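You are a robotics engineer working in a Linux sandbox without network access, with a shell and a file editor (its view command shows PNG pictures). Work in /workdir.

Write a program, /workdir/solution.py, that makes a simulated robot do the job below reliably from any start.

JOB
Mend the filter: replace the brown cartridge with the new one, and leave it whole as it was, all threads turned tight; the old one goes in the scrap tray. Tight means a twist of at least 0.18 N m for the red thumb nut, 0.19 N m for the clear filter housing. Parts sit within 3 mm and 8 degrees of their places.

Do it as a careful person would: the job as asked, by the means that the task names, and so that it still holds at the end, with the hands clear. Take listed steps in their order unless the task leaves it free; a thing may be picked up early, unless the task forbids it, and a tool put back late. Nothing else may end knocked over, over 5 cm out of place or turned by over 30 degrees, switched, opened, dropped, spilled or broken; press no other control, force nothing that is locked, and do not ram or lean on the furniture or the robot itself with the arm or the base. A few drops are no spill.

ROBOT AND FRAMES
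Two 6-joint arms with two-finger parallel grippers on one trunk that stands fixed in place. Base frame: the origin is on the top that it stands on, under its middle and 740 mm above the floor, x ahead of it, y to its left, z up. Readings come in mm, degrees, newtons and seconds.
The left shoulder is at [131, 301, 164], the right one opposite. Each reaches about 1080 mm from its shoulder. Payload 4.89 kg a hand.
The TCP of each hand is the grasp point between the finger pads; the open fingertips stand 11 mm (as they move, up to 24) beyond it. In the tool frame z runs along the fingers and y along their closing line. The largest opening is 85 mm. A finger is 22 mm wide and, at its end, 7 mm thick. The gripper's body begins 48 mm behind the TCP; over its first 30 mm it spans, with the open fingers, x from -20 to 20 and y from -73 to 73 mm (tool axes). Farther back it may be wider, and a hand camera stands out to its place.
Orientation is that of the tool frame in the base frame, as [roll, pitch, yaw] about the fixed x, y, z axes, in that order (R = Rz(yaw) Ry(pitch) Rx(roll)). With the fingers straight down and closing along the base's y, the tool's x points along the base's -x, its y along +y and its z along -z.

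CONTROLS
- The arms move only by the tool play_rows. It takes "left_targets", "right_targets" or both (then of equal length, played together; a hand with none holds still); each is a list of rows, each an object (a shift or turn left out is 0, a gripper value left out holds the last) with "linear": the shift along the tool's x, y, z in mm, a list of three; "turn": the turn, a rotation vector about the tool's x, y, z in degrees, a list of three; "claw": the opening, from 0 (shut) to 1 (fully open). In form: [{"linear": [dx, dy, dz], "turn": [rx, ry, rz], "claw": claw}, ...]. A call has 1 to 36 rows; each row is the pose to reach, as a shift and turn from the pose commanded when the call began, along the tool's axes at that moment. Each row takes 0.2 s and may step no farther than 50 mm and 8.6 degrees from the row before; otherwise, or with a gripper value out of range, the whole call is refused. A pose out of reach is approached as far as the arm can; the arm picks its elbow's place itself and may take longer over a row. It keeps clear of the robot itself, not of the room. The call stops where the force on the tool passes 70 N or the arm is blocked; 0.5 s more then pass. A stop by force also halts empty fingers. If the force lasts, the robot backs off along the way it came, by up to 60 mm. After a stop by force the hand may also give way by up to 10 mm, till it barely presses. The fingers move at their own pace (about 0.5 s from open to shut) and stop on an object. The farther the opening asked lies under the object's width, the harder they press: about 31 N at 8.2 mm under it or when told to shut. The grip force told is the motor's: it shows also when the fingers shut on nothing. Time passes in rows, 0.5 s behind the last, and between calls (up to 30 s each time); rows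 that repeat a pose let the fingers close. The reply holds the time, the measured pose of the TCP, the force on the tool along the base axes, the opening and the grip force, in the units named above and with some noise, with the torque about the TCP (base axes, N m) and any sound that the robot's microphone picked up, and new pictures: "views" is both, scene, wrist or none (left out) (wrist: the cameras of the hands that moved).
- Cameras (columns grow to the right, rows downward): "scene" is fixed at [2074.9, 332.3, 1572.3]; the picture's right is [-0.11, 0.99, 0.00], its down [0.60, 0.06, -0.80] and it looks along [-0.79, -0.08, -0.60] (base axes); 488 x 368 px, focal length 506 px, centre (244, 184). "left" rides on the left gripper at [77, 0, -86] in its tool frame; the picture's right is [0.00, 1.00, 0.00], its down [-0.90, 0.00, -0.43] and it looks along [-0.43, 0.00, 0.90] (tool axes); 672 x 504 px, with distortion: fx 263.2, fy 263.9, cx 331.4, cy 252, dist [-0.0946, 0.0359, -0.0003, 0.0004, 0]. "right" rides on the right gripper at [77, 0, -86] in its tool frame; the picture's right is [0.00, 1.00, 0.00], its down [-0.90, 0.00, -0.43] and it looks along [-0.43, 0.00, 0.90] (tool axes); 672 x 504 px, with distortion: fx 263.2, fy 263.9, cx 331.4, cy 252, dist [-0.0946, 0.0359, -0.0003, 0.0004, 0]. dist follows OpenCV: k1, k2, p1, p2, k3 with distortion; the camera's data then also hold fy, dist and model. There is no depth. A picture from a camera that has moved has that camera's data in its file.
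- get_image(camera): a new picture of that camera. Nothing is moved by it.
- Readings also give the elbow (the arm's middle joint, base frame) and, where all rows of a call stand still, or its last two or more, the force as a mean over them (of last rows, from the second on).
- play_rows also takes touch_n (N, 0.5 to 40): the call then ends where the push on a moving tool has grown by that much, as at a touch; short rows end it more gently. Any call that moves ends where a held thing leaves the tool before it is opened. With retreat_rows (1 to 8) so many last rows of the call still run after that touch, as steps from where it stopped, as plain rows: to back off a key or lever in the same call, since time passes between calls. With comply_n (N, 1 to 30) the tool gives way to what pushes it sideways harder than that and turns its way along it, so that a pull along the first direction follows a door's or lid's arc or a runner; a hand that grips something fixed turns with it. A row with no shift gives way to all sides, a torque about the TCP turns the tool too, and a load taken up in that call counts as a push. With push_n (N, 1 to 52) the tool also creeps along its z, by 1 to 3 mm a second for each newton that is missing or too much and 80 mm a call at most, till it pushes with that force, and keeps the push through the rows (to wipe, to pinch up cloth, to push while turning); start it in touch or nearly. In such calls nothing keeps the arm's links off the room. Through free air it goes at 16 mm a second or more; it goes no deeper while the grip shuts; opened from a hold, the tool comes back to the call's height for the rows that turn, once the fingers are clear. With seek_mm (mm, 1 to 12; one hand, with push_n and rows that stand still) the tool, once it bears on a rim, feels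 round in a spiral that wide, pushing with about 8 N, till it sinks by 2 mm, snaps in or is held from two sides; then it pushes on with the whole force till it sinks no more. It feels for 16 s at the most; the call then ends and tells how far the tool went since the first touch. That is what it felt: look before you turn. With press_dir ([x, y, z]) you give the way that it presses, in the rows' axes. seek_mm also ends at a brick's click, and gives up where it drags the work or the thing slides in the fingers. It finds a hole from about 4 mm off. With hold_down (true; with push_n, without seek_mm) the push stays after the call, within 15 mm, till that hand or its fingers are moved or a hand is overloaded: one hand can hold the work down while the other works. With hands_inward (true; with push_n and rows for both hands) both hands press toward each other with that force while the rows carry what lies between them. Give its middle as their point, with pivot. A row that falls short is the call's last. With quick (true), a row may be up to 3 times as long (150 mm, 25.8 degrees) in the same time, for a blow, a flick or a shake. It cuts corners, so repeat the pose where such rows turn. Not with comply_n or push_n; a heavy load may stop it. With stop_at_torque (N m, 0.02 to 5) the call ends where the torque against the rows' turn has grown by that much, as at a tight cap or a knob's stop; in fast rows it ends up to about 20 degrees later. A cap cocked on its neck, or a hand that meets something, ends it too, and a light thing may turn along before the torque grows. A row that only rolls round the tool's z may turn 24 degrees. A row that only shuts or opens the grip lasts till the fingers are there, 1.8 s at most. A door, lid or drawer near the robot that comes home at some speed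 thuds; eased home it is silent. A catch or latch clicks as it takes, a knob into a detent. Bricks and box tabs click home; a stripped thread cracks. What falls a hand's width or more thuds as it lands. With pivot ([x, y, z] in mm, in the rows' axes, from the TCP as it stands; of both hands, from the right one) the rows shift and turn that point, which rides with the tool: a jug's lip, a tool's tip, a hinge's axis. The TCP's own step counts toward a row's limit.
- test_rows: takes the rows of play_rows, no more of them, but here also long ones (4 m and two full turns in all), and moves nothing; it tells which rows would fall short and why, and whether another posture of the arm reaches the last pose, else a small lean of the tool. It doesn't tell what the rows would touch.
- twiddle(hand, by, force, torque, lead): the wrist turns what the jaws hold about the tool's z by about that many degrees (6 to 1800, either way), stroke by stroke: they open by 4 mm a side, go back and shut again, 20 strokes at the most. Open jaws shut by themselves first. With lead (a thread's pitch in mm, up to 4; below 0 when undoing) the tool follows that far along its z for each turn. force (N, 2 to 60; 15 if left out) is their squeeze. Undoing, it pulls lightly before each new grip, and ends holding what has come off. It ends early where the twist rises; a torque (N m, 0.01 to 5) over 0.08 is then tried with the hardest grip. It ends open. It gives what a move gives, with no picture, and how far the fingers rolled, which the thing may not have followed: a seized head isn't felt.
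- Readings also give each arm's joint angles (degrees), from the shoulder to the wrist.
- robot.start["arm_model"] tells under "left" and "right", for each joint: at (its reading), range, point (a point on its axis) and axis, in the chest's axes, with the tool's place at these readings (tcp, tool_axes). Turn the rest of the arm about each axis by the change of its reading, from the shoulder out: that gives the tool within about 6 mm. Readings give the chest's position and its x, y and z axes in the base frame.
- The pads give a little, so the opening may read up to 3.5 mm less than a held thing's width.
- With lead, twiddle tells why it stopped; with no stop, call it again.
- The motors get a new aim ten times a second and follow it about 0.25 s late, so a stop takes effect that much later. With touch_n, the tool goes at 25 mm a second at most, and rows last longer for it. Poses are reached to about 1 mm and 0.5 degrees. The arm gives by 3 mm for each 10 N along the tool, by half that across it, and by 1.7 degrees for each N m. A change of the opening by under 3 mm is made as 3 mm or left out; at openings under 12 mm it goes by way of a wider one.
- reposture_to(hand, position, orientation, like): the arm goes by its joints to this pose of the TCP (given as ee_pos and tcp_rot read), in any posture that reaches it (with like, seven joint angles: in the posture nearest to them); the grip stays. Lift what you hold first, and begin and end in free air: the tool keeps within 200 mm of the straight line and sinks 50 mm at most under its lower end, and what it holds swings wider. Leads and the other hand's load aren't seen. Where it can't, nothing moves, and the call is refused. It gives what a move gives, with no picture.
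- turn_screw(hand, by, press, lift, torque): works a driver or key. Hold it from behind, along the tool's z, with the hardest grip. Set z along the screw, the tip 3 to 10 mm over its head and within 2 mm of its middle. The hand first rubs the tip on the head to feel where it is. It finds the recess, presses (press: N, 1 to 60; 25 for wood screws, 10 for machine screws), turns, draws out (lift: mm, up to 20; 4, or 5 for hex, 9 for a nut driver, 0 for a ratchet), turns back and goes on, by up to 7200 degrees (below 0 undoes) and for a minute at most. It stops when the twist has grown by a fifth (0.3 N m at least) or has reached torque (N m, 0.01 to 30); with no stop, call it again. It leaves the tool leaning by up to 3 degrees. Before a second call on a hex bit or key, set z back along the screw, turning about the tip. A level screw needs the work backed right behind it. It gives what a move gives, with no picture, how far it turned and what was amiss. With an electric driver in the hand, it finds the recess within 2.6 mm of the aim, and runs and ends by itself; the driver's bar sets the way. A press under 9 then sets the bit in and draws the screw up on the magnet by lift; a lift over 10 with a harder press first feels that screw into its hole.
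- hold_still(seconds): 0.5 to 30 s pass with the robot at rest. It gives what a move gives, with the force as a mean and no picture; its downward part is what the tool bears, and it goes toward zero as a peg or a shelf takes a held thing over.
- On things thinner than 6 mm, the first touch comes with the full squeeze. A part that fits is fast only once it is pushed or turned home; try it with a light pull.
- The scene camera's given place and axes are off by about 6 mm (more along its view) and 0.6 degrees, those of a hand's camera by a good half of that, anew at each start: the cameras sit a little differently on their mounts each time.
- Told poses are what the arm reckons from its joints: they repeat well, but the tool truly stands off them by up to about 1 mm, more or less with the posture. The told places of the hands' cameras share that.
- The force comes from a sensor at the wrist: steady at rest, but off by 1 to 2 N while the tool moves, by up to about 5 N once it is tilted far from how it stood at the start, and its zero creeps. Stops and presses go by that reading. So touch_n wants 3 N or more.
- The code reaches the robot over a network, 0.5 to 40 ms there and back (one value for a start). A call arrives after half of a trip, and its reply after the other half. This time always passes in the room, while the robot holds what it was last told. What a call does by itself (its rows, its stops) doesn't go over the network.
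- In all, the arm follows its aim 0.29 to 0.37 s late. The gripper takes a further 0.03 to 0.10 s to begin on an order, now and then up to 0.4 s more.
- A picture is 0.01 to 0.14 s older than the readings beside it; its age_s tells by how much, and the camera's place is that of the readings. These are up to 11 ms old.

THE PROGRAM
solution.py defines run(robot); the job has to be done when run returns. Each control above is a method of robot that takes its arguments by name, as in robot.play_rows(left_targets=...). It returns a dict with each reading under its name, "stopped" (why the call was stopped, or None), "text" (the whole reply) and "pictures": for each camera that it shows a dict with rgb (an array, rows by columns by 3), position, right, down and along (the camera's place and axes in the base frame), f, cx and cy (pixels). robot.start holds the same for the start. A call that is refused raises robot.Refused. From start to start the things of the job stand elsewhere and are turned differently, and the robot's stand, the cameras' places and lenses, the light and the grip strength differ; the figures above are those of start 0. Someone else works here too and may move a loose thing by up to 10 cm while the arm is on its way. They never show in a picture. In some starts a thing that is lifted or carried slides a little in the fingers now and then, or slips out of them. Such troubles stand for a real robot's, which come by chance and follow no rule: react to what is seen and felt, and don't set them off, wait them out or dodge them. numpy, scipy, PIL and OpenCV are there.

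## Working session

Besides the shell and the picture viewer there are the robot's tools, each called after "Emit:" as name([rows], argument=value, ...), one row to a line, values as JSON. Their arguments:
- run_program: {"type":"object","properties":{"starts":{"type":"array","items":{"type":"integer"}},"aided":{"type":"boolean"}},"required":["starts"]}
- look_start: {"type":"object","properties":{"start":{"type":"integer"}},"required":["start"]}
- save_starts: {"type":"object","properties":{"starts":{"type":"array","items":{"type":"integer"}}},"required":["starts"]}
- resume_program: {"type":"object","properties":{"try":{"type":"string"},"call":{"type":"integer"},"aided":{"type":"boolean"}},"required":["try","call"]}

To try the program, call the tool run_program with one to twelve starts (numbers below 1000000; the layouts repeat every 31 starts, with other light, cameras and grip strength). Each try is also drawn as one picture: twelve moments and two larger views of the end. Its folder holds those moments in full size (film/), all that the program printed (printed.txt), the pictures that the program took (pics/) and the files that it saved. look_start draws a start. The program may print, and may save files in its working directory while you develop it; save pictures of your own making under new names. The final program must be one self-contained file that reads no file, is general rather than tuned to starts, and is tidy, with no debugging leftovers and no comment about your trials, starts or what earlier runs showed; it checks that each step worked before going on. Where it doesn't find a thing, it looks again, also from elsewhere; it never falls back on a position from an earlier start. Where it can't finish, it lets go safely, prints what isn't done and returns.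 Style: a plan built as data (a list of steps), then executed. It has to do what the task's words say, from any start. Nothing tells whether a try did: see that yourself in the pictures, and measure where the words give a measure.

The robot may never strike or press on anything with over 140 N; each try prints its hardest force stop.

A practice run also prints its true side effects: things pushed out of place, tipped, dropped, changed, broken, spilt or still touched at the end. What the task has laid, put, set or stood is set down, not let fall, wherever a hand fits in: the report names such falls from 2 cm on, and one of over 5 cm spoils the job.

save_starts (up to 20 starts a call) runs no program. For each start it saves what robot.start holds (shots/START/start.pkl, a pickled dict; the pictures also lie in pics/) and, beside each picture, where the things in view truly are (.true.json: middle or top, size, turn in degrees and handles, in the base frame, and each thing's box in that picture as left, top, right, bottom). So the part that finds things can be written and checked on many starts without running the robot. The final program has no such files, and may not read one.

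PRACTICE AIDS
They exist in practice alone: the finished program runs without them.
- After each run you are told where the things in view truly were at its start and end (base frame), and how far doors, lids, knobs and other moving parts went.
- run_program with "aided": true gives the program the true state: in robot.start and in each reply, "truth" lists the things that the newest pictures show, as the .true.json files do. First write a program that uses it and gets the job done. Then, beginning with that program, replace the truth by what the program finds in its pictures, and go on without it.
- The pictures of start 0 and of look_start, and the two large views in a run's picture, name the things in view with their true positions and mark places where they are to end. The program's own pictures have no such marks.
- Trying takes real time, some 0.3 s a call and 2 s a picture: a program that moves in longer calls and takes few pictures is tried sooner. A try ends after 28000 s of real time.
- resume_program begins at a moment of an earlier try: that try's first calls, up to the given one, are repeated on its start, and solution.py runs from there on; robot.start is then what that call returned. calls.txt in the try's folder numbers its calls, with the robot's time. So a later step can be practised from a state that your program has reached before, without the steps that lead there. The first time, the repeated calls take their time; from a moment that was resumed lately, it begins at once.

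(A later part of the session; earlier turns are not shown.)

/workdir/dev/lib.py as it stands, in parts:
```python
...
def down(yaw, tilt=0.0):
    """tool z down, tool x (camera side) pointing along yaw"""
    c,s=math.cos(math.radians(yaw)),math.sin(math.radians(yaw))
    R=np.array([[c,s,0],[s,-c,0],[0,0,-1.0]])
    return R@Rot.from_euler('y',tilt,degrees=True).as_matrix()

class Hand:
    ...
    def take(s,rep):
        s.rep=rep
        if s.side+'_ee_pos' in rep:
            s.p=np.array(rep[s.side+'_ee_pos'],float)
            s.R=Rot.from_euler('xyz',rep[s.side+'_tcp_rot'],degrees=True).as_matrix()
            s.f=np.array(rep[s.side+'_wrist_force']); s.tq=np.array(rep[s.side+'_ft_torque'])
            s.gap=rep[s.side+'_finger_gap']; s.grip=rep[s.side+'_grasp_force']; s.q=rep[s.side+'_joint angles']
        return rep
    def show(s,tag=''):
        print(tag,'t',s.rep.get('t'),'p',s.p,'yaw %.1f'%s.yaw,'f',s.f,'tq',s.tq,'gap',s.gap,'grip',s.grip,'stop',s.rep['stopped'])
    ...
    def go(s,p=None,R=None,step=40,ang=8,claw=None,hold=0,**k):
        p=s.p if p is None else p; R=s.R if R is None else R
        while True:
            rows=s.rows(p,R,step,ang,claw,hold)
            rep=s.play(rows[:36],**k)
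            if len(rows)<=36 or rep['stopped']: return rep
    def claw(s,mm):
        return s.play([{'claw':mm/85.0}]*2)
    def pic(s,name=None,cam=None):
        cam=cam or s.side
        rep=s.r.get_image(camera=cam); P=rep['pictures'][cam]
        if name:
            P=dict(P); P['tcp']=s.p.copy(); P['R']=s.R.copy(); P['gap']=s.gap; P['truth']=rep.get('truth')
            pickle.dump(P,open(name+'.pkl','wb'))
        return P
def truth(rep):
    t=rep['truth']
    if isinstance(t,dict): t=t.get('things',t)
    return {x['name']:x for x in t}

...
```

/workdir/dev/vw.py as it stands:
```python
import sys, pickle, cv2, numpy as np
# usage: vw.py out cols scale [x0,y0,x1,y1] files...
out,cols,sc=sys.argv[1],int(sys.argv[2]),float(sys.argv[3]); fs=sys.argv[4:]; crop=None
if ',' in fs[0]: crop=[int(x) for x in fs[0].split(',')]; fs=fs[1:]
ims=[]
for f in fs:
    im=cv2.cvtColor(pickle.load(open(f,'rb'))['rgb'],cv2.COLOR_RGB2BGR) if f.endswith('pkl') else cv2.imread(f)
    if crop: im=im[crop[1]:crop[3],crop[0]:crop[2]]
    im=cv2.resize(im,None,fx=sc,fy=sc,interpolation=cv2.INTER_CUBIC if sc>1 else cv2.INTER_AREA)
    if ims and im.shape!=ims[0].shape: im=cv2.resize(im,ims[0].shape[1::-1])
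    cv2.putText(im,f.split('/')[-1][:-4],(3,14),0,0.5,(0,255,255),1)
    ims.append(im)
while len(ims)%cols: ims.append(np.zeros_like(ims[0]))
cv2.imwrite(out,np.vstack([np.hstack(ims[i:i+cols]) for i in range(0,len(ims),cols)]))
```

View /workdir/dev/z.png

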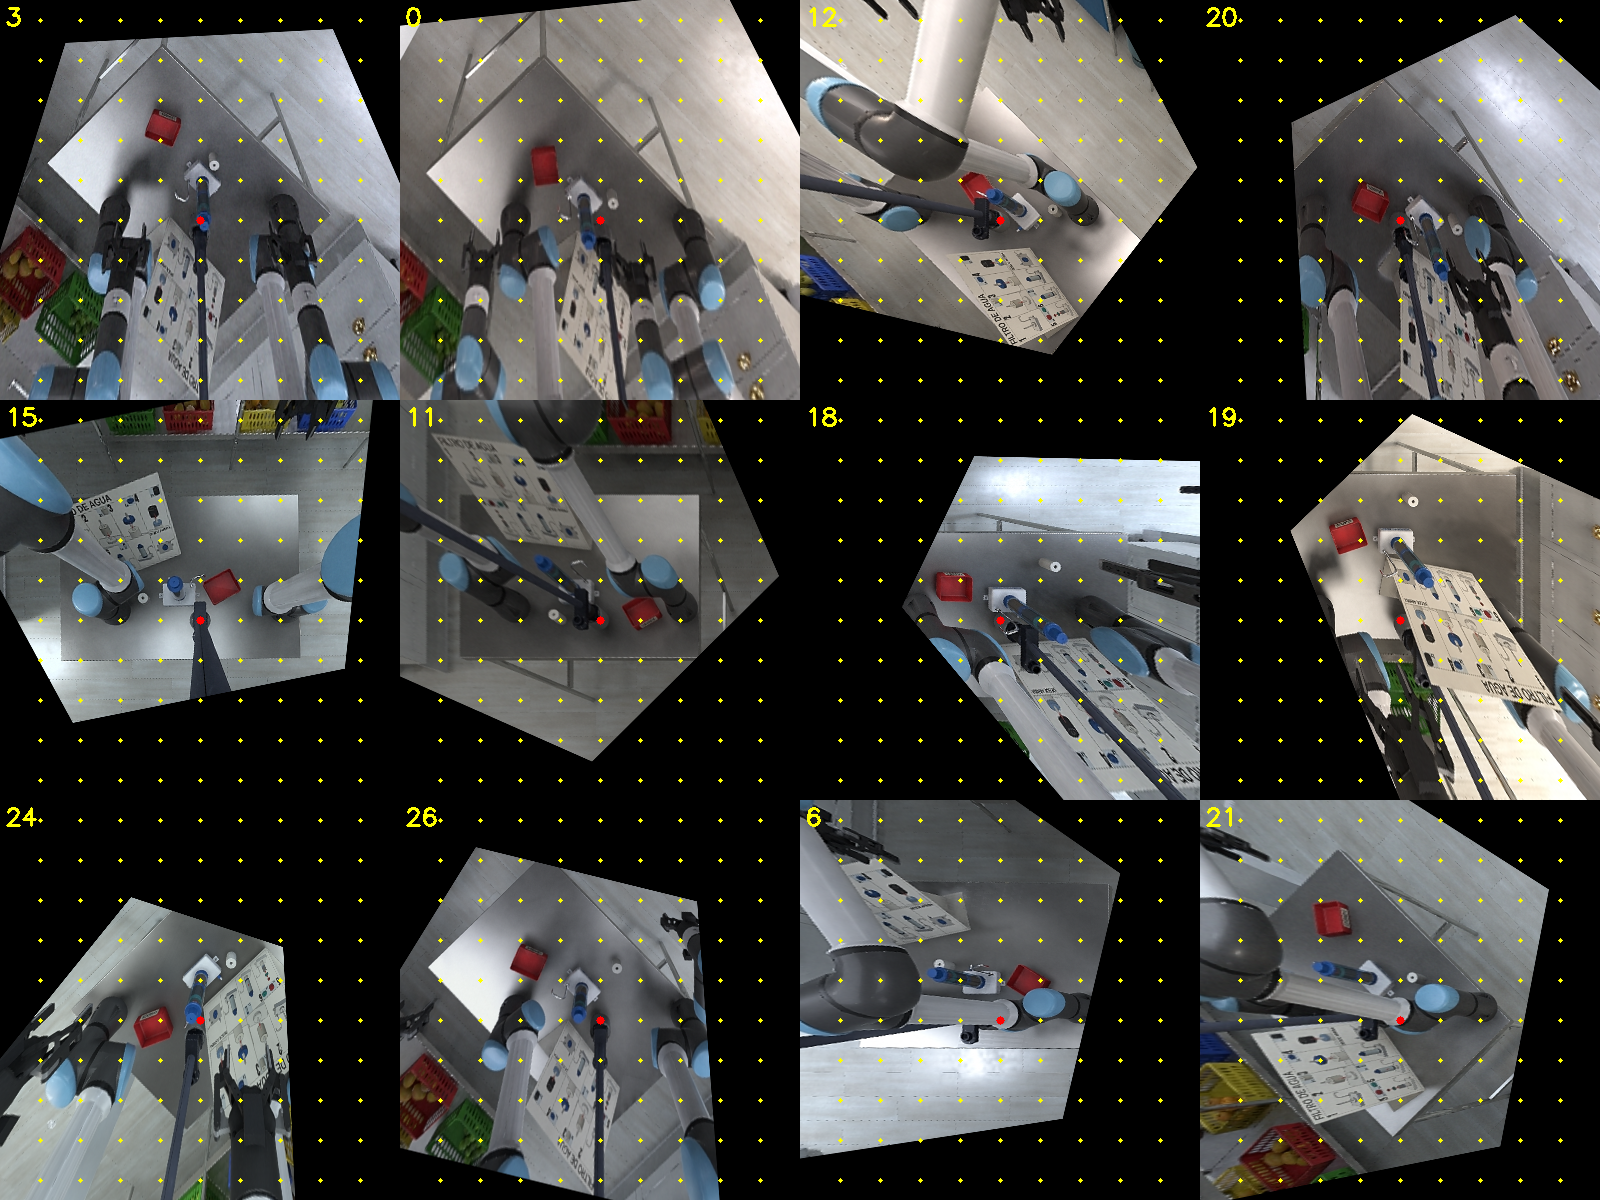

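```bash
cd /workdir; cat > solution.py <<'E'
import sys; sys.path.insert(0,'/workdir/dev')
from lib import *
def tr(rep):
    for t in rep.get('truth',[]):
        if 'centre' in t: print('    ',t['name'],t['centre'],t['yaw'],t['tilt'])
def run(robot):
    T=truth(robot.start); F=np.array(T['clear filter housing']['centre'][:2])
    h=Hand(robot,'left')
    h.go([F[0],F[1],300],down(180)); 
    h.go([F[0],F[1],230],down(180),claw=60/85); 
    h.go([F[0],F[1],194],down(180),step=15); h.show()
    h.claw(0); h.show('shut'); h.pic('b0')
    for i in range(3):
        rep=h.take(robot.twiddle(hand='left',by=-360,force=30,lead=-3)); print(rep['text']); print([k for k in rep if not k.startswith(('left','right'))])
        h.pic('b%d'%(i+1)); tr(robot.get_image(camera='scene'))
        if h.grip>5: break
E
```

```text
(no output)
```

Emit:
run_program(starts=[3], aided=true)

```text
start 3: the program ran to its end; ended at 112 s after 14 calls; force stops 0; side effects: filter housing is still touched; picture: runs/005_start3/film.png
truly, at the start (base frame, mm): new cartridge middle [323.0, -72.0, 20.0], turned 74.0 degrees; black carbon block middle [226.0, -14.0, 108.0], turned 45.0 degrees; teal pressure disc middle [226.0, -14.0, 132.0], turned 45.0 degrees; clear filter housing middle [226.0, -14.0, 107.0], turned 45.0 degrees; brown cartridge middle [226.0, -14.0, 58.0], turned 45.0 degrees; filter scrap top [490.0, 179.0, 4.0], turned 68.0 degrees; scrap tray middle [490.0, 179.0, 18.0], turned 68.0 degrees
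truly, at the end (base frame, mm): new cartridge middle [323.0, -72.0, 20.0], turned 74.0 degrees; blue spacer ring middle [226.0, -14.0, 83.0], turned 45.0 degrees; black carbon block middle [226.0, -14.0, 108.0], turned 45.0 degrees; teal pressure disc middle [226.0, -14.0, 132.0], turned 45.0 degrees; red thumb nut middle [226.0, -14.0, 145.0], turned 45.0 degrees; clear filter housing middle [225.0, -14.0, 119.0], turned -45.0 degrees; brown cartridge middle [226.0, -14.0, 58.0], turned 45.0 degrees; filter scrap top [490.0, 179.0, 4.0], turned 68.0 degrees; scrap tray middle [490.0, 179.0, 18.0], turned 68.0 degrees
 -14.2, 200.5]
left_tcp_rot: [179.9, 1.1, 179.8]
left_wrist_force: [-0.3, -0.1, -0.1]
left_mean force: [-0.55, 0.03, -0.01]
left_ft_torque: [0.01, -0.04, -0.03]
left_finger_gap: 57.5
left_grasp_force: 0.0
left_joint angles: [52.8, -2.7, 0.0, 114.7, 112.6, 90.9, 52.6]
left_elbow: [42.8, 431.0, 589.0]
right_ee_pos: [514.0, -282.3, 398.9]
right_tcp_rot: [180.0, 0.1, 179.9]
right_wrist_force: [-0.2, -0.5, 0.1]
right_mean force: [-0.12, -0.38, -0.12]
right_ft_torque: [0.09, -0.02, -0.01]
right_finger_gap: 85.1
right_grasp_force: 0.2
right_joint angles: [0.5, -4.6, 0.0, 86.8, 82.3, 90.0, 0.5]
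right_elbow: [25.9, -413.0, 587.8]
chest position: [-0.1, -0.0, 164.0]
chest axes: [[1.0, 0.0, 0.0], [0.0, 1.0, 0.0], [0.0, 0.0, 1.0]]
fingers rolled: -360.0
strokes: 4
['stopped', 'text', 't', 'chest position', 'chest axes', 'fingers rolled', 'strokes', 'truth', 'pictures']
     new cartridge [323.0, -72.0, 20.0] 74.0 0
     blue spacer ring [226.0, -14.0, 83.0] 45.0 0
     black carbon block [226.0, -14.0, 108.0] 45.0 0
     teal pressure disc [226.0, -14.0, 132.0] 45.0 0
     clear filter housing [226.0, -14.0, 113.0] 36.0 0
     brown cartridge [226.0, -14.0, 58.0] 45.0 0
     scrap tray [490.0, 179.0, 18.0] 68.0 0
t: 112.3
left_ee_pos: [222.5, -13.9, 207.9]
left_tcp_rot: [-179.6, 0.6, -80.5]
left_wrist_force: [-0.1, -0.1, -1.6]
left_ft_torque: [0.01, -0.01, -0.03]
left_finger_gap: 38.0
left_grasp_force: 25.6
left_joint angles: [53.0, -2.9, 0.0, 113.5, 110.3, 90.6, 152.4]
left_elbow: [41.8, 432.9, 589.1]
right_ee_pos: [514.0, -282.3, 398.9]
right_tcp_rot: [180.0, 0.1, 179.9]
right_wrist_force: [-0.1, -0.4, -0.1]
right_ft_torque: [0.07, -0.02, -0.01]
right_finger_gap: 85.1
right_grasp_force: 0.1
right_joint angles: [0.5, -4.6, 0.0, 86.8, 82.3, 90.0, 0.5]
right_elbow: [25.9, -413.0, 587.8]
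chest position: [-0.1, -0.0, 164.0]
chest axes: [[1.0, 0.0, 0.0], [0.0, 1.0, 0.0], [0.0, 0.0, 1.0]]
fingers rolled: -280.0
strokes: 3
stopped: it has come off its thread and is still held
['stopped', 'text', 't', 'chest position', 'chest axes', 'fingers rolled', 'strokes', 'truth', 'pictures']
     new cartridge [323.0, -72.0, 20.0] 74.0 0
     blue spacer ring [226.0, -14.0, 83.0] 45.0 0
     black carbon block [226.0, -14.0, 108.0] 45.0 0
     teal pressure disc [226.0, -14.0, 132.0] 45.0 0
     red thumb nut [226.0, -14.0, 145.0] 45.0 0
     clear filter housing [225.0, -14.0, 119.0] -45.0 2
     brown cartridge [226.0, -14.0, 58.0] 45.0 0
     scrap tray [490.0, 179.0, 18.0] 68.0 0
```

```bash
cd /workdir; grep -v -E "^right|^chest|^     " runs/005_start3/printed.txt | cut -c1-200 | head -20; cat runs/005_start3/calls.txt;  python3 dev/vw.py dev/z.png 2 1 runs/005_start3/b?.pkl
```

```text
 t 5.4 p [226.3 -14.6 193.7] yaw -180.0 f [0.3 0.  0. ] tq [0.   0.06 0.  ] gap 60.5 grip 0.1 stop None
shut t 7.4 p [226.2 -13.9 194. ] yaw -180.0 f [ 0.3 -0.2 -0.2] tq [0.05 0.06 0.03] gap 39.6 grip 25.4 stop None
t: 55.2
left_ee_pos: [225.8, -13.9, 197.5]
left_tcp_rot: [-179.3, 0.3, -179.9]
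left_wrist_force: [0.0, 0.1, 0.2]
left_mean force: [-0.24, -0.03, -0.01]
left_ft_torque: [0.0, 0.0, -0.02]
left_finger_gap: 59.6
left_grasp_force: 0.1
left_joint angles: [52.2, -2.8, 0.0, 115.3, 113.3, 89.8, 52.3]
left_elbow: [42.0, 431.9, 589.0]
fingers rolled: -360.0
strokes: 5
['stopped', 'text', 't', 'chest position', 'chest axes', 'fingers rolled', 'strokes', 'truth', 'pictures']
t: 91.7
left_ee_pos: [225.9, -14.2, 200.5]
left_tcp_rot: [179.9, 1.1, 179.8]
left_wrist_force: [-0.3, -0.1, -0.1]
left_mean force: [-0.55, 0.03, -0.01]
1 2.9 s play_rows
2 4.1 s play_rows
3 5.4 s play_rows
4 7.4 s play_rows
5 7.5 s get_image
6 55.2 s twiddle
7 55.2 s get_image
8 55.3 s get_image
9 91.7 s twiddle
10 91.7 s get_image
11 91.7 s get_image
12 112.3 s twiddle
13 112.4 s get_image
14 112.4 s get_image
```

View /workdir/dev/z.png

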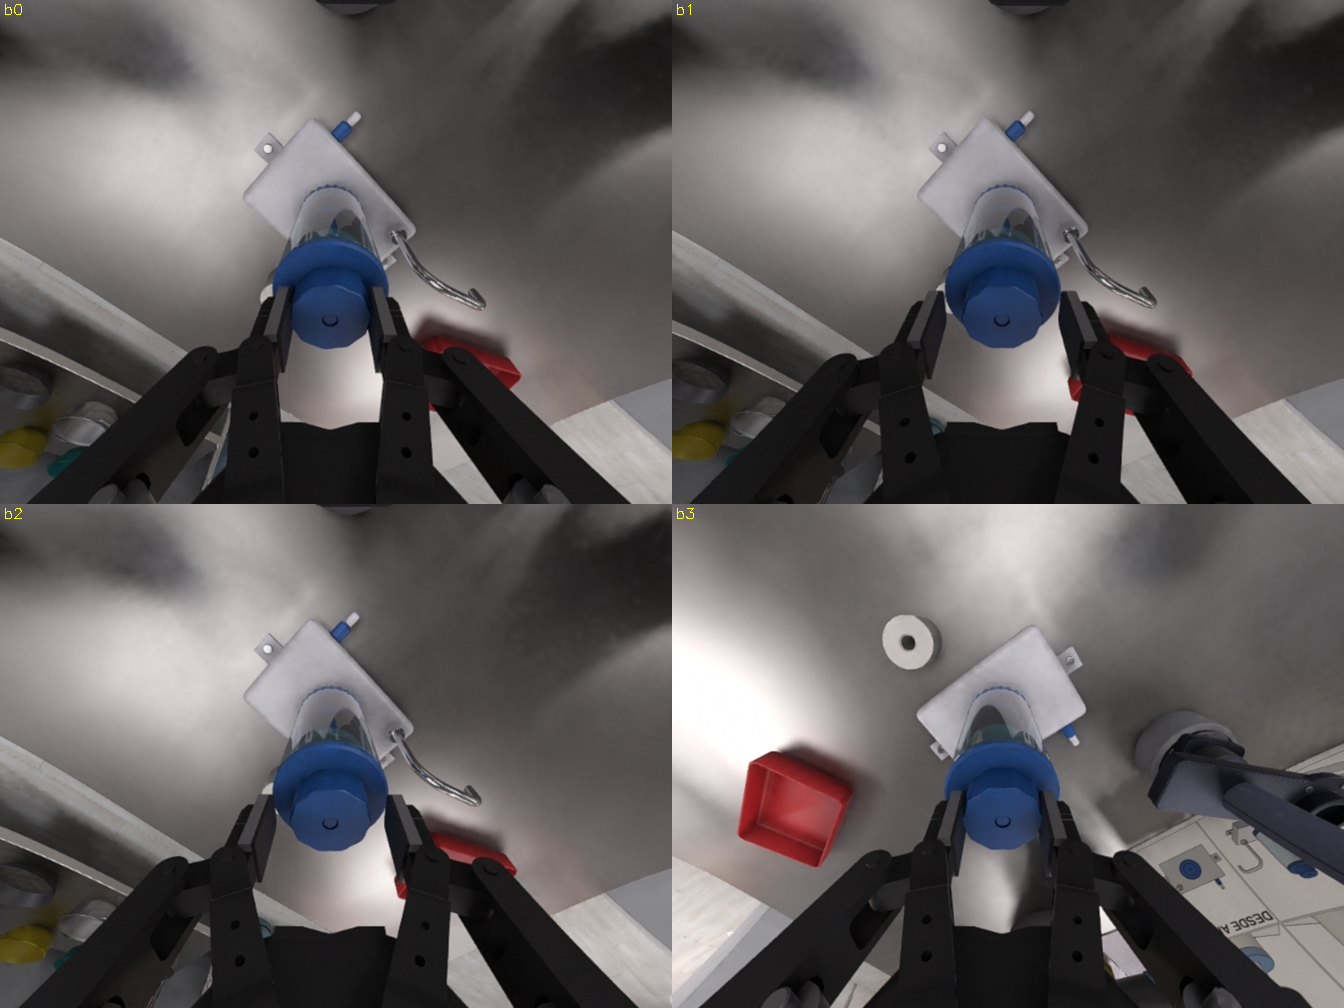

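```bash
cd /workdir; cat >> dev/lib.py <<'E'
def tr(rep,names=None):
    for t in rep.get('truth',[]):
        if 'centre' in t and (names is None or any(n in t['name'] for n in names)): print('    ',t['name'],t['centre'],t['size'],t['yaw'],t['tilt'])
E
cat > solution.py <<'E'
import sys; sys.path.insert(0,'/workdir/dev')
from lib import *
def run(robot):
    F=np.array([226,-14.])
    h=Hand(robot,'left'); h.take(robot.hold_still(seconds=0.5))
    y=h.yaw
    h.go([*F,215],down(y),step=5); h.show()
    h.go([*F,260],down(y),step=10); h.show()
    h.go([*F,350],down(y),step=20); h.show(); h.pic('c0')
    h.go([420,-10,350],down(180)); h.show()
    h.go([420,-10,180],down(180)); h.show()
    h.go([420,-10,160],down(180),step=2,touch_n=4); h.show('down')
    h.claw(70); h.go([420,-10,260]); h.pic('c1')
    h.go([*F,260]); h.go([*F,200]);  h.pic('c2')
    h.go([*F,200],down(180,-35)); h.go([F[0]+50,F[1],150],down(180,-35)); h.show(); h.pic('c3')
    h.go([*F,220],down(180)); 
    h.go([*F,166],down(180),step=15,claw=50/85); h.claw(0); h.show('nut');h.pic('c4')
    for i in range(8):
        rep=h.take(robot.twiddle(hand='left',by=-360,force=30,lead=-1.5)); h.show(str(rep['fingers rolled']))
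        tr(robot.get_image(camera='scene'),['nut'])
        if h.grip>5: break
    h.pic('c5')
E
```

```text
(no output)
```

Emit:
resume_program(try="runs/005_start3", call=14, aided=true)

```text
start 3: the program ran to its end; ended at 381 s after 36 calls; force stops 0; side effects: filter nut is still touched; picture: runs/006_start3/film.png
truly, at the start (base frame, mm): new cartridge middle [323.0, -72.0, 20.0], turned 74.0 degrees; black carbon block middle [226.0, -14.0, 108.0], turned 45.0 degrees; teal pressure disc middle [226.0, -14.0, 132.0], turned 45.0 degrees; clear filter housing middle [226.0, -14.0, 107.0], turned 45.0 degrees; brown cartridge middle [226.0, -14.0, 58.0], turned 45.0 degrees; filter scrap top [490.0, 179.0, 4.0], turned 68.0 degrees; scrap tray middle [490.0, 179.0, 18.0], turned 68.0 degrees
truly, at the end (base frame, mm): new cartridge middle [323.0, -72.0, 20.0], turned 74.0 degrees; blue spacer ring middle [226.0, -14.0, 84.0], turned 45.0 degrees; black carbon block middle [226.0, -14.0, 108.0], turned 45.0 degrees; teal pressure disc middle [226.0, -14.0, 133.0], turned 45.0 degrees; red thumb nut middle [226.0, -14.0, 159.0], turned -45.0 degrees; clear filter housing middle [417.0, -13.0, 81.0], turned -144.0 degrees; brown cartridge middle [226.0, -14.0, 58.0], turned 45.0 degrees; filter scrap top [490.0, 179.0, 4.0], turned 68.0 degrees; scrap tray middle [490.0, 179.0, 18.0], turned 68.0 degrees
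 t 114.6 p [226.2 -13.7 215.6] yaw -80.5 f [-0.4  0.3 -1.5] tq [-0.05 -0.07 -0.03] gap 38.0 grip 25.8 stop None
 t 116.4 p [225.2 -14.1 259.3] yaw -80.6 f [-0.4  0.2 -0.8] tq [-0.03 -0.06 -0.04] gap 38.0 grip 25.6 stop None
 t 118.1 p [226.2 -14.1 350.6] yaw -80.5 f [-0.6  0.3 -1.3] tq [-0.03 -0.09 -0.03] gap 38.0 grip 25.6 stop None
 t 121.6 p [420.6 -10.4 350. ] yaw 179.9 f [-0.8  0.2 -1. ] tq [-0.03 -0.12 -0.03] gap 38.0 grip 25.5 stop None
 t 123.3 p [418.5  -9.1 179.8] yaw 179.8 f [-0.1  0.2 -0.9] tq [-0.02 -0.03 -0.02] gap 38.0 grip 25.7 stop None
down t 125.5 p [419.7 -10.6 169.8] yaw 179.9 f [0.2 0.  0.3] tq [ 0.02  0.02 -0.01] gap 38.0 grip 26.1 stop stopped in row 8 (left hand): the force on the tool changed by as much as was asked; the commanded pose now lies on the row's line, as far along as the tool got
 t 134.0 p [276.  -13.5 150.9] yaw -179.6 f [0.1 1.3 1.5] tq [-0.14  0.09 -0.1 ] gap 70.8 grip 0.0 stop None
nut t 138.7 p [225.2 -14.2 165.8] yaw -180.0 f [-0.4 -0.1  0.6] tq [-0.09  0.04  0.02] gap 31.5 grip 26.1 stop None
-360.0 t 175.0 p [225.5 -14.2 166.9] yaw 179.9 f [0.2 0.2 0.2] tq [-0.04  0.03 -0.03] gap 47.1 grip 0.1 stop None
     red thumb nut [226.0, -14.0, 146.0] [32.0, 30.0, 14.0] 42.0 0
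-360.0 t 211.7 p [225.9 -13.8 168.4] yaw 179.9 f [-0.1  0.1  0.3] tq [-0.03 -0.01 -0.04] gap 46.7 grip 0.1 stop None
     red thumb nut [226.0, -14.0, 147.0] [32.0, 30.0, 14.0] 37.0 0
-360.0 t 249.8 p [225.7 -13.9 169.5] yaw 179.7 f [ 0.4  0.1 -0.1] tq [-0.03  0.05 -0.03] gap 45.5 grip 0.2 stop None
     red thumb nut [226.0, -14.0, 149.0] [32.0, 30.0, 14.0] 36.0 0
-360.0 t 285.9 p [226.  -13.8 171.5] yaw 179.4 f [-0.1  0.1  0.7] tq [-0.02  0.   -0.02] gap 45.5 grip 0.1 stop None
     red thumb nut [226.0, -14.0, 150.0] [32.0, 30.0, 14.0] 36.0 0
-360.0 t 322.9 p [226.2 -13.6 172.5] yaw 179.4 f [0.2 1.  0.1] tq [-0.15  0.03 -0.04] gap 45.5 grip 0.1 stop None
     red thumb nut [226.0, -14.0, 151.0] [32.0, 30.0, 14.0] 36.0 0
-360.0 t 360.7 p [226.3 -13.7 174.2] yaw 179.2 f [ 0.2  0.2 -0.1] tq [-0.05  0.02 -0.03] gap 45.5 grip 0.0 stop None
     red thumb nut [226.0, -14.0, 152.0] [32.0, 30.0, 14.0] 35.0 0
-280.0 t 381.1 p [226.4 -13.6 180.8] yaw -81.1 f [ 0.1  0.3 -0.1] tq [-0.07  0.01 -0.03] gap 30.4 grip 25.4 stop it has come off its thread and is still held
     red thumb nut [226.0, -14.0, 159.0] [32.0, 30.0, 14.0] -45.0 3
```

```bash
cd /workdir; python3 dev/vw.py dev/z.png 3 1.8 200,120,470,400 runs/006_start3/c?.pkl
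```

```text
(no output)
```

View /workdir/dev/z.png

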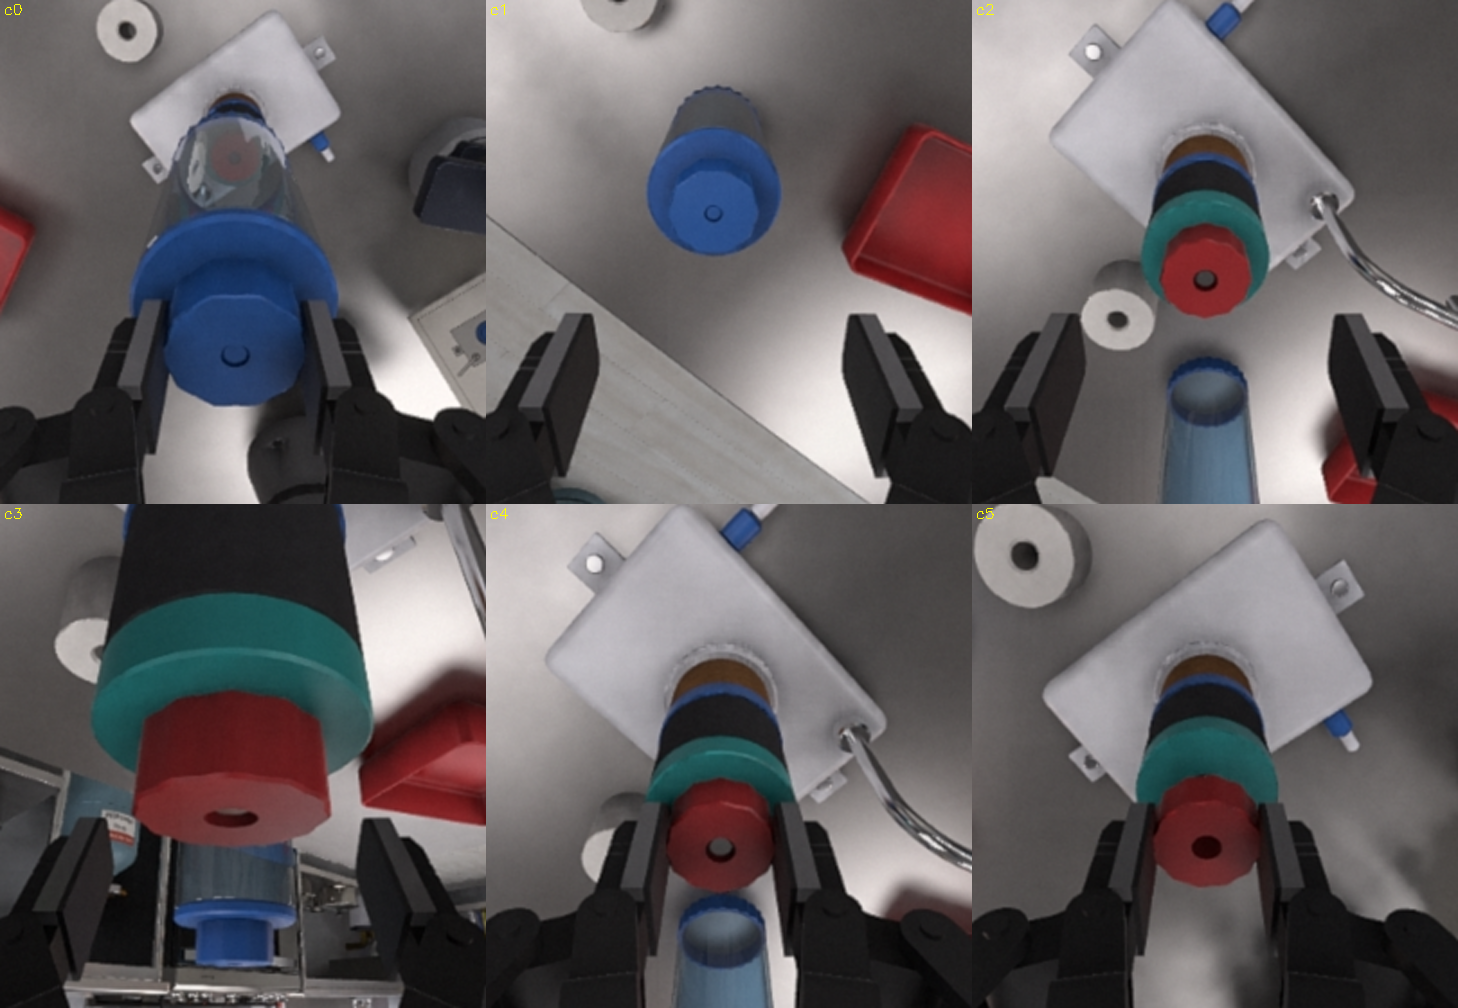

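```bash
cd /workdir; cat > solution.py <<'E'
import sys; sys.path.insert(0,'/workdir/dev')
from lib import *
def run(robot):
    F=np.array([226,-14.])
    h=Hand(robot,'left'); h.take(robot.hold_still(seconds=0.5))
    y=h.yaw
    def S(n=None): tr(robot.get_image(camera='scene'),n)
    h.go([*F,230],down(y),step=15); h.pic('d0')
    def park(xy,z,name):
        h.go([*xy,230],down(180)); h.go([*xy,z+12]); h.go([*xy,z-6],step=2,touch_n=4); h.show('park '+name); h.claw(70); h.go([*xy,90]); h.pic('p_'+name); h.go([*xy,230])
    park([150,-140],28,'nut')
    # fingertip reach
    for g in (48,30,60,0):
        h.go([200,-190,60],claw=g/85); h.go([200,-190,34]); h.go([200,-190,10],step=1,touch_n=4); h.show('tip %d'%g)
        h.take(robot.hold_still(seconds=0.5)); h.show('   still')
    h.go([200,-190,230],claw=70/85)
    h.go([*F,230]); h.go([*F,190]); h.pic('d1')
    h.go([*F,152],step=15); h.claw(0); h.show('disc'); h.pic('d2'); h.go([*F,230],step=10); h.show(); h.pic('d3'); S(['disc'])
    park([220,-160],25,'disc')
    h.go([*F,230]); h.go([*F,180]); h.pic('d4')
    h.go([*F,125],step=15); h.claw(0); h.show('carbon'); h.pic('d5'); h.go([*F,230],step=10); h.show(); h.pic('d6'); S(['carbon'])
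    park([300,-170],36,'carbon')
    h.go([*F,230]); h.go([*F,170]); h.pic('d7'); h.go([*F,120],claw=70/85); h.pic('d8')
    h.go([*F,92],step=1,touch_n=4); h.show('palm'); h.pic('d9')
    h.go([*F,120])
E
```

```text
(no output)
```

Emit:
resume_program(try="runs/006_start3", call=50, aided=true)

```text
start 3: the program ran to its end; ended at 474 s after 67 calls; force stops 0; side effects: none; picture: runs/007_start3/film.png
truly, at the start (base frame, mm): new cartridge middle [323.0, -72.0, 20.0], turned 74.0 degrees; black carbon block middle [226.0, -14.0, 108.0], turned 45.0 degrees; teal pressure disc middle [226.0, -14.0, 132.0], turned 45.0 degrees; clear filter housing middle [226.0, -14.0, 107.0], turned 45.0 degrees; brown cartridge middle [226.0, -14.0, 58.0], turned 45.0 degrees; filter scrap top [490.0, 179.0, 4.0], turned 68.0 degrees; scrap tray middle [490.0, 179.0, 18.0], turned 68.0 degrees
truly, at the end (base frame, mm): new cartridge middle [323.0, -72.0, 20.0], turned 74.0 degrees; blue spacer ring middle [226.0, -15.0, 84.0], turned 45.0 degrees; black carbon block middle [300.0, -170.0, 19.0], turned 45.0 degrees; teal pressure disc middle [220.0, -160.0, 6.0], turned 45.0 degrees; red thumb nut middle [151.0, -140.0, 7.0], turned -144.0 degrees; clear filter housing middle [417.0, -13.0, 81.0], turned -144.0 degrees; brown cartridge middle [226.0, -15.0, 58.0], turned 45.0 degrees; filter scrap top [490.0, 179.0, 4.0], turned 68.0 degrees; scrap tray middle [490.0, 179.0, 18.0], turned 68.0 degrees; leaflet middle [-218.0, 88.0, 133.0], turned 47.0 degrees
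d in row 15 (left hand): the force on the tool changed by as much as was asked; the commanded pose now lies on the row's line, as far along as the tool got
   still t 410.2 p [ 200.4 -190.1   23.3] yaw -179.8 f [-0.3  0.9  1.2] tq [-0.1  -0.06 -0.02] gap 29.9 grip 0.3 stop None
tip 60 t 417.1 p [ 200.1 -190.5   18.5] yaw -179.8 f [0.3 1.2 1.4] tq [-0.14  0.01 -0.02] gap 60.0 grip 0.2 stop stopped in row 19 (left hand): the force on the tool changed by as much as was asked; the commanded pose now lies on the row's line, as far along as the tool got
   still t 418.2 p [ 200.1 -190.5   18.5] yaw -179.8 f [0.2 0.8 0.8] tq [-0.07  0.01 -0.01] gap 60.0 grip 0.6 stop None
tip 0 t 423.8 p [ 199.4 -190.2   23.6] yaw -179.7 f [0.2 0.4 0.7] tq [-0.07 -0.02 -0.02] gap 0.0 grip 19.0 stop stopped in row 15 (left hand): the force on the tool changed by as much as was asked; the commanded pose now lies on the row's line, as far along as the tool got
   still t 424.8 p [ 199.4 -190.2   23.6] yaw -179.7 f [0.1 0.7 0.4] tq [-0.12  0.   -0.01] gap 0.0 grip 18.7 stop None
disc t 432.1 p [226.3 -14.  152.6] yaw -179.7 f [-0.1  0.6  0.4] tq [-0.12 -0.02 -0.02] gap 46.5 grip 25.9 stop None
 t 434.5 p [226.  -14.  229.8] yaw -179.7 f [ 0.   0.8 -0.3] tq [-0.14 -0.01 -0.03] gap 46.5 grip 25.4 stop None
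     teal pressure disc [226.0, -14.0, 210.0] [48.0, 48.0, 11.0] 45.0 0
park disc t 440.3 p [ 219.8 -159.8   25.5] yaw 179.8 f [0.4 0.1 1.2] tq [-0.04  0.04 -0.02] gap 46.5 grip 25.7 stop stopped in row 9 (left hand): the force on the tool changed by as much as was asked; the commanded pose now lies on the row's line, as far along as the tool got
carbon t 450.6 p [226.3 -14.4 125.7] yaw 179.8 f [0.1 0.8 0.6] tq [-0.12  0.01 -0.02] gap 46.5 grip 25.7 stop None
 t 453.6 p [225.6 -14.2 229.9] yaw 179.8 f [-0.1  0.2 -0.9] tq [-0.05 -0.03 -0.03] gap 46.5 grip 26.0 stop None
     black carbon block [225.0, -14.0, 212.0] [48.0, 48.0, 38.0] 45.0 0
park carbon t 459.6 p [ 300.1 -169.7   36.7] yaw 179.8 f [-0.1  0.3  0.9] tq [-0.16 -0.05 -0.01] gap 46.5 grip 25.5 stop stopped in row 9 (left hand): the force on the tool changed by as much as was asked; the commanded pose now lies on the row's line, as far along as the tool got
palm t 472.6 p [226.4 -14.5 101.4] yaw 179.8 f [-0.7  0.6  1.1] tq [-0.09 -0.09 -0.02] gap 70.8 grip 0.0 stop stopped in row 21 (left hand): the force on the tool changed by as much as was asked; the commanded pose now lies on the row's line, as far along as the tool got
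```

```bash
cd /workdir; head -8 runs/007_start3/printed.txt | cut -c1-130; cd runs/007_start3; python3 ../../dev/vw.py ../../dev/z.png 4 1.5 210,140,450,390 d1.pkl d2.pkl d4.pkl d5.pkl d6.pkl d7.pkl d8.pkl d9.pkl p_nut.pkl p_disc.pkl p_carbon.pkl d3.pkl
```

```text
park nut t 391.3 p [ 150.  -140.6   29.1] yaw -179.8 f [-0.4  0.2  0.9] tq [-0.07 -0.09 -0.02] gap 30.4 grip 25.5 stop stopped in 
tip 48 t 402.1 p [ 200.1 -189.8   21.1] yaw -179.8 f [0.  0.4 1.7] tq [ 0.   -0.06 -0.02] gap 48.1 grip 0.2 stop stopped in row 17
   still t 403.1 p [ 200.1 -189.8   21.2] yaw -179.8 f [-0.3  0.6  1. ] tq [-0.05 -0.05 -0.02] gap 48.1 grip 0.6 stop None
tip 30 t 409.1 p [ 200.4 -190.1   23.2] yaw -179.8 f [-0.3  0.5  1.5] tq [-0.06 -0.08 -0.03] gap 29.9 grip 0.0 stop stopped in row
   still t 410.2 p [ 200.4 -190.1   23.3] yaw -179.8 f [-0.3  0.9  1.2] tq [-0.1  -0.06 -0.02] gap 29.9 grip 0.3 stop None
tip 60 t 417.1 p [ 200.1 -190.5   18.5] yaw -179.8 f [0.3 1.2 1.4] tq [-0.14  0.01 -0.02] gap 60.0 grip 0.2 stop stopped in row 19
   still t 418.2 p [ 200.1 -190.5   18.5] yaw -179.8 f [0.2 0.8 0.8] tq [-0.07  0.01 -0.01] gap 60.0 grip 0.6 stop None
tip 0 t 423.8 p [ 199.4 -190.2   23.6] yaw -179.7 f [0.2 0.4 0.7] tq [-0.07 -0.02 -0.02] gap 0.0 grip 19.0 stop stopped in row 15 
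```

View /workdir/dev/z.png

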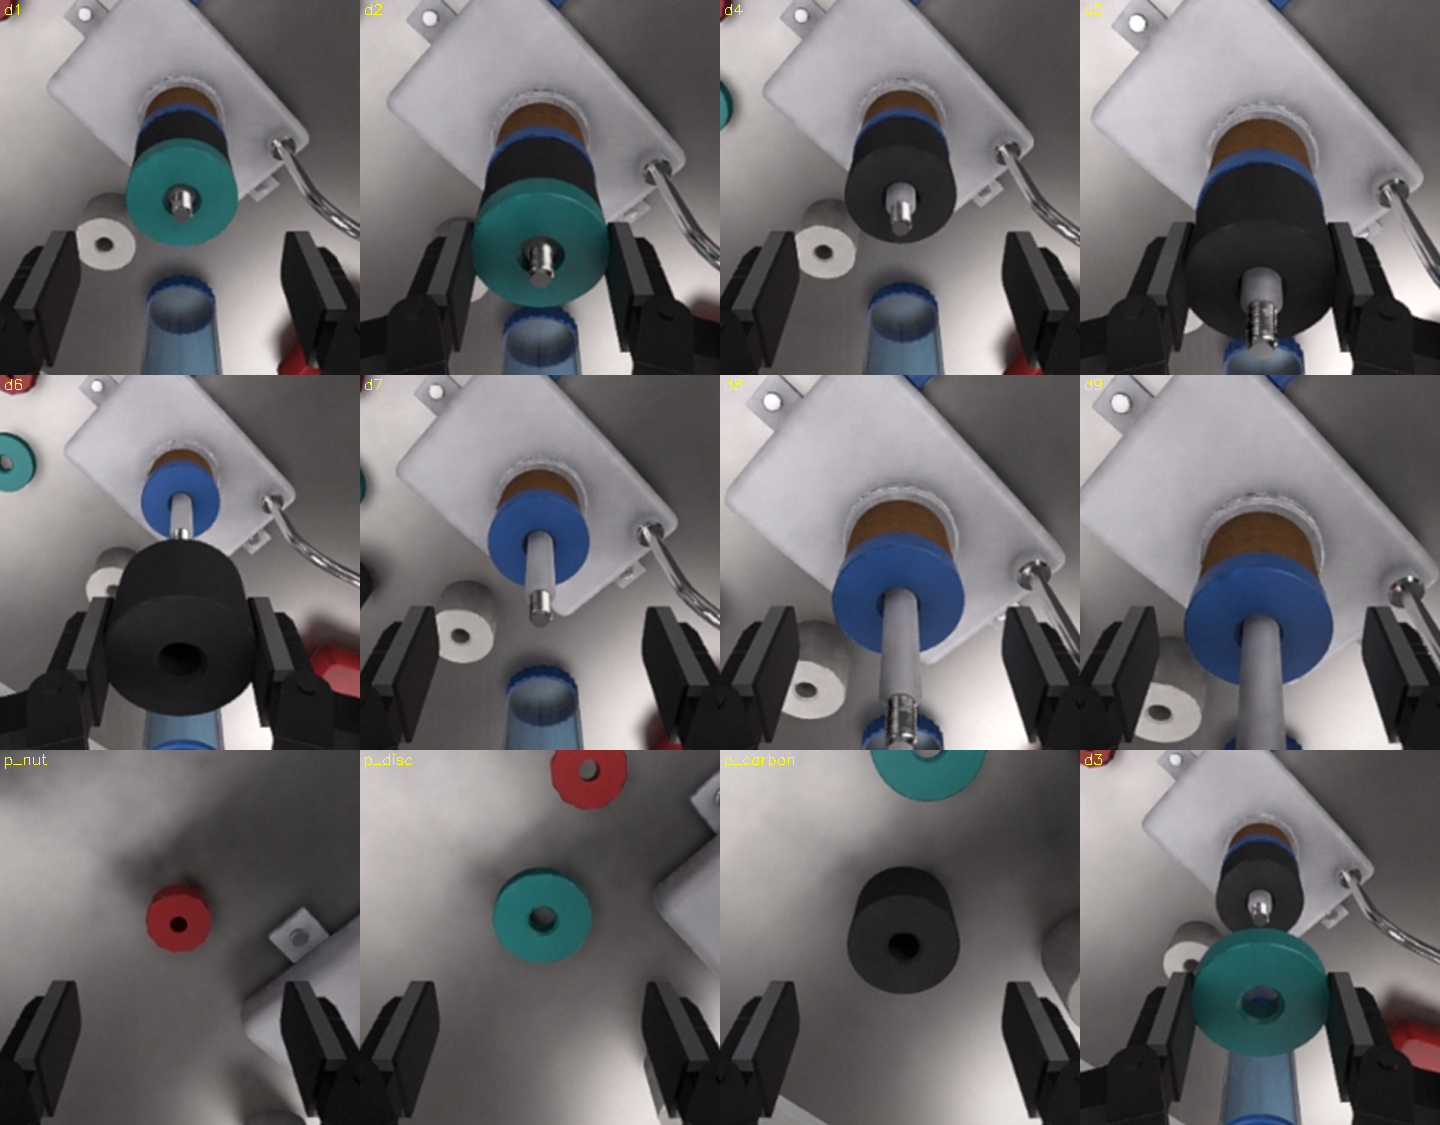

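```bash
cd /workdir; tail -1 runs/007_start3/calls.txt; cat > solution.py <<'E'
import sys; sys.path.insert(0,'/workdir/dev')
from lib import *
def run(robot):
    F=np.array([226,-14.])
    h=Hand(robot,'left'); h.take(robot.hold_still(seconds=0.5))
    def S(n=None): tr(robot.get_image(camera='scene'),n)
    def park(xy,z,name):
        h.go([*xy,230],down(180)); h.go([*xy,z+12]); h.go([*xy,z-6],step=2,touch_n=4); h.show('park '+name); h.claw(70); h.go([*xy,90]); h.pic('p_'+name); h.go([*xy,230])
    h.go([*F,104],step=8); h.claw(0); h.show('spacer'); h.pic('e0');  h.go([*F,200],step=10); h.show(); S(['spacer'])
    park([400,-110],26,'spacer')
    R=down(-90,30); 
    def G(xy,z,**k): return h.go(np.array([*xy,z])-10*R[:,2],R,**k)
    G(F,230); h.pic('e1'); G(F,170); h.pic('e2'); G(F,66,step=10,touch_n=6); h.show('at old'); h.pic('e3'); h.claw(0); h.show('old'); h.pic('e4')
    G(F,200,step=10); h.show(); h.pic('e5'); S(['brown'])
    T=[490,179]
    G(T,200); G(T,50); G(T,20,step=2,touch_n=4); h.show('tray'); h.claw(62); h.pic('e6'); G(T,200,step=20); S(['brown'])
    G(F,200); h.pic('e7')
    N=[323,-72]
    G(N,200,claw=70/85); G(N,100); h.pic('e8'); G(N,28,step=15); h.claw(0); h.show('new'); h.pic('e9'); G(N,200); G(F,200); G(F,185); h.pic('e10'); S(['new'])
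    G(F,55,step=4,touch_n=4); h.show('new down'); h.pic('e11'); S(['new'])
E
```

```text
117 473.6 s play_rows
```

Emit:
resume_program(try="runs/007_start3", call=117, aided=true)

```text
start 3: the program ran to its end; ended at 537 s after 47 calls; force stops 0; side effects: filter new is still touched; picture: runs/008_start3/film.png
truly, at the start (base frame, mm): new cartridge middle [323.0, -72.0, 20.0], turned 74.0 degrees; black carbon block middle [226.0, -14.0, 108.0], turned 45.0 degrees; teal pressure disc middle [226.0, -14.0, 132.0], turned 45.0 degrees; clear filter housing middle [226.0, -14.0, 107.0], turned 45.0 degrees; brown cartridge middle [226.0, -14.0, 58.0], turned 45.0 degrees; filter scrap top [490.0, 179.0, 4.0], turned 68.0 degrees; scrap tray middle [490.0, 179.0, 18.0], turned 68.0 degrees
truly, at the end (base frame, mm): new cartridge middle [226.0, -14.0, 58.0], turned 74.0 degrees; blue spacer ring middle [400.0, -109.0, 6.0], turned 46.0 degrees; black carbon block middle [300.0, -170.0, 19.0], turned 45.0 degrees; teal pressure disc middle [220.0, -160.0, 6.0], turned 45.0 degrees; red thumb nut middle [151.0, -140.0, 7.0], turned -144.0 degrees; clear filter housing middle [423.0, -13.0, 81.0], turned -141.0 degrees; brown cartridge middle [491.0, 178.0, 24.0], turned 45.0 degrees; filter scrap top [490.0, 179.0, 4.0], turned 68.0 degrees; scrap tray middle [490.0, 179.0, 18.0], turned 68.0 degrees; leaflet middle [-218.0, 88.0, 133.0], turned 47.0 degrees
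spacer t 478.0 p [226.4 -14.3 103.9] yaw 179.8 f [0.2 0.9 1. ] tq [-0.15  0.03 -0.02] gap 48.3 grip 25.5 stop None
 t 480.9 p [226.  -13.8 200.1] yaw 179.8 f [-0.3  0.9 -0.4] tq [-0.16 -0.05 -0.04] gap 48.3 grip 25.4 stop None
     blue spacer ring [226.0, -14.0, 180.0] [50.0, 50.0, 11.0] 45.0 0
park spacer t 487.1 p [ 400.2 -109.6   25.9] yaw -179.7 f [0.  0.6 0.9] tq [-0.12 -0.03 -0.02] gap 48.3 grip 26.1 stop stopped in row 10 (left hand): the force on the tool changed by as much as was asked; the commanded pose now lies on the row's line, as far along as the tool got
at old t 500.4 p [226.5  -9.   74.6] yaw -90.0 f [ 0.  -0.9  1.5] tq [ 0.17  0.   -0.03] gap 70.4 grip 0.1 stop None
old t 502.0 p [226.5  -8.9  74.5] yaw -90.0 f [ 0.6 -0.9  1.9] tq [ 0.17  0.09 -0.07] gap 46.5 grip 25.8 stop None
 t 505.6 p [225.9  -8.6 208.6] yaw -90.3 f [ 0.5 -0.9  1.2] tq [ 0.17  0.05 -0.06] gap 46.5 grip 25.3 stop None
     brown cartridge [226.0, -15.0, 193.0] [48.0, 48.0, 40.0] 45.0 1
tray t 512.7 p [490.5 183.9  40.2] yaw -89.9 f [ 0.6 -0.8  2.4] tq [ 0.19  0.07 -0.05] gap 46.5 grip 25.6 stop stopped in row 12 (left hand): the force on the tool changed by as much as was asked; the commanded pose now lies on the row's line, as far along as the tool got
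     brown cartridge [491.0, 178.0, 24.0] [48.0, 48.0, 40.0] 45.0 0
new t 525.9 p [323.6 -67.2  36.6] yaw -90.2 f [ 0.6 -1.1  1.6] tq [ 0.17  0.06 -0.07] gap 46.5 grip 25.8 stop None
     new cartridge [226.0, -13.0, 177.0] [48.0, 48.0, 40.0] 75.0 0
new down t 537.2 p [225.6  -9.1  74.9] yaw -90.2 f [ 0.9 -0.6  2. ] tq [ 0.17  0.11 -0.09] gap 46.5 grip 25.9 stop stopped in row 33 (left hand): the force on the tool changed by as much as was asked; the commanded pose now lies on the row's line, as far along as the tool got
     new cartridge [226.0, -14.0, 58.0] [48.0, 48.0, 40.0] 74.0 0
```

```bash
cd /workdir; cd runs/008_start3; python3 ../../dev/vw.py ../../dev/z.png 4 1.1 160,130,500,450 e1.pkl e2.pkl e3.pkl e4.pkl e5.pkl e6.pkl e7.pkl e8.pkl e9.pkl e10.pkl e11.pkl e0.pkl; tail -1 calls.txt
```

```text
164 537.3 s get_image
```

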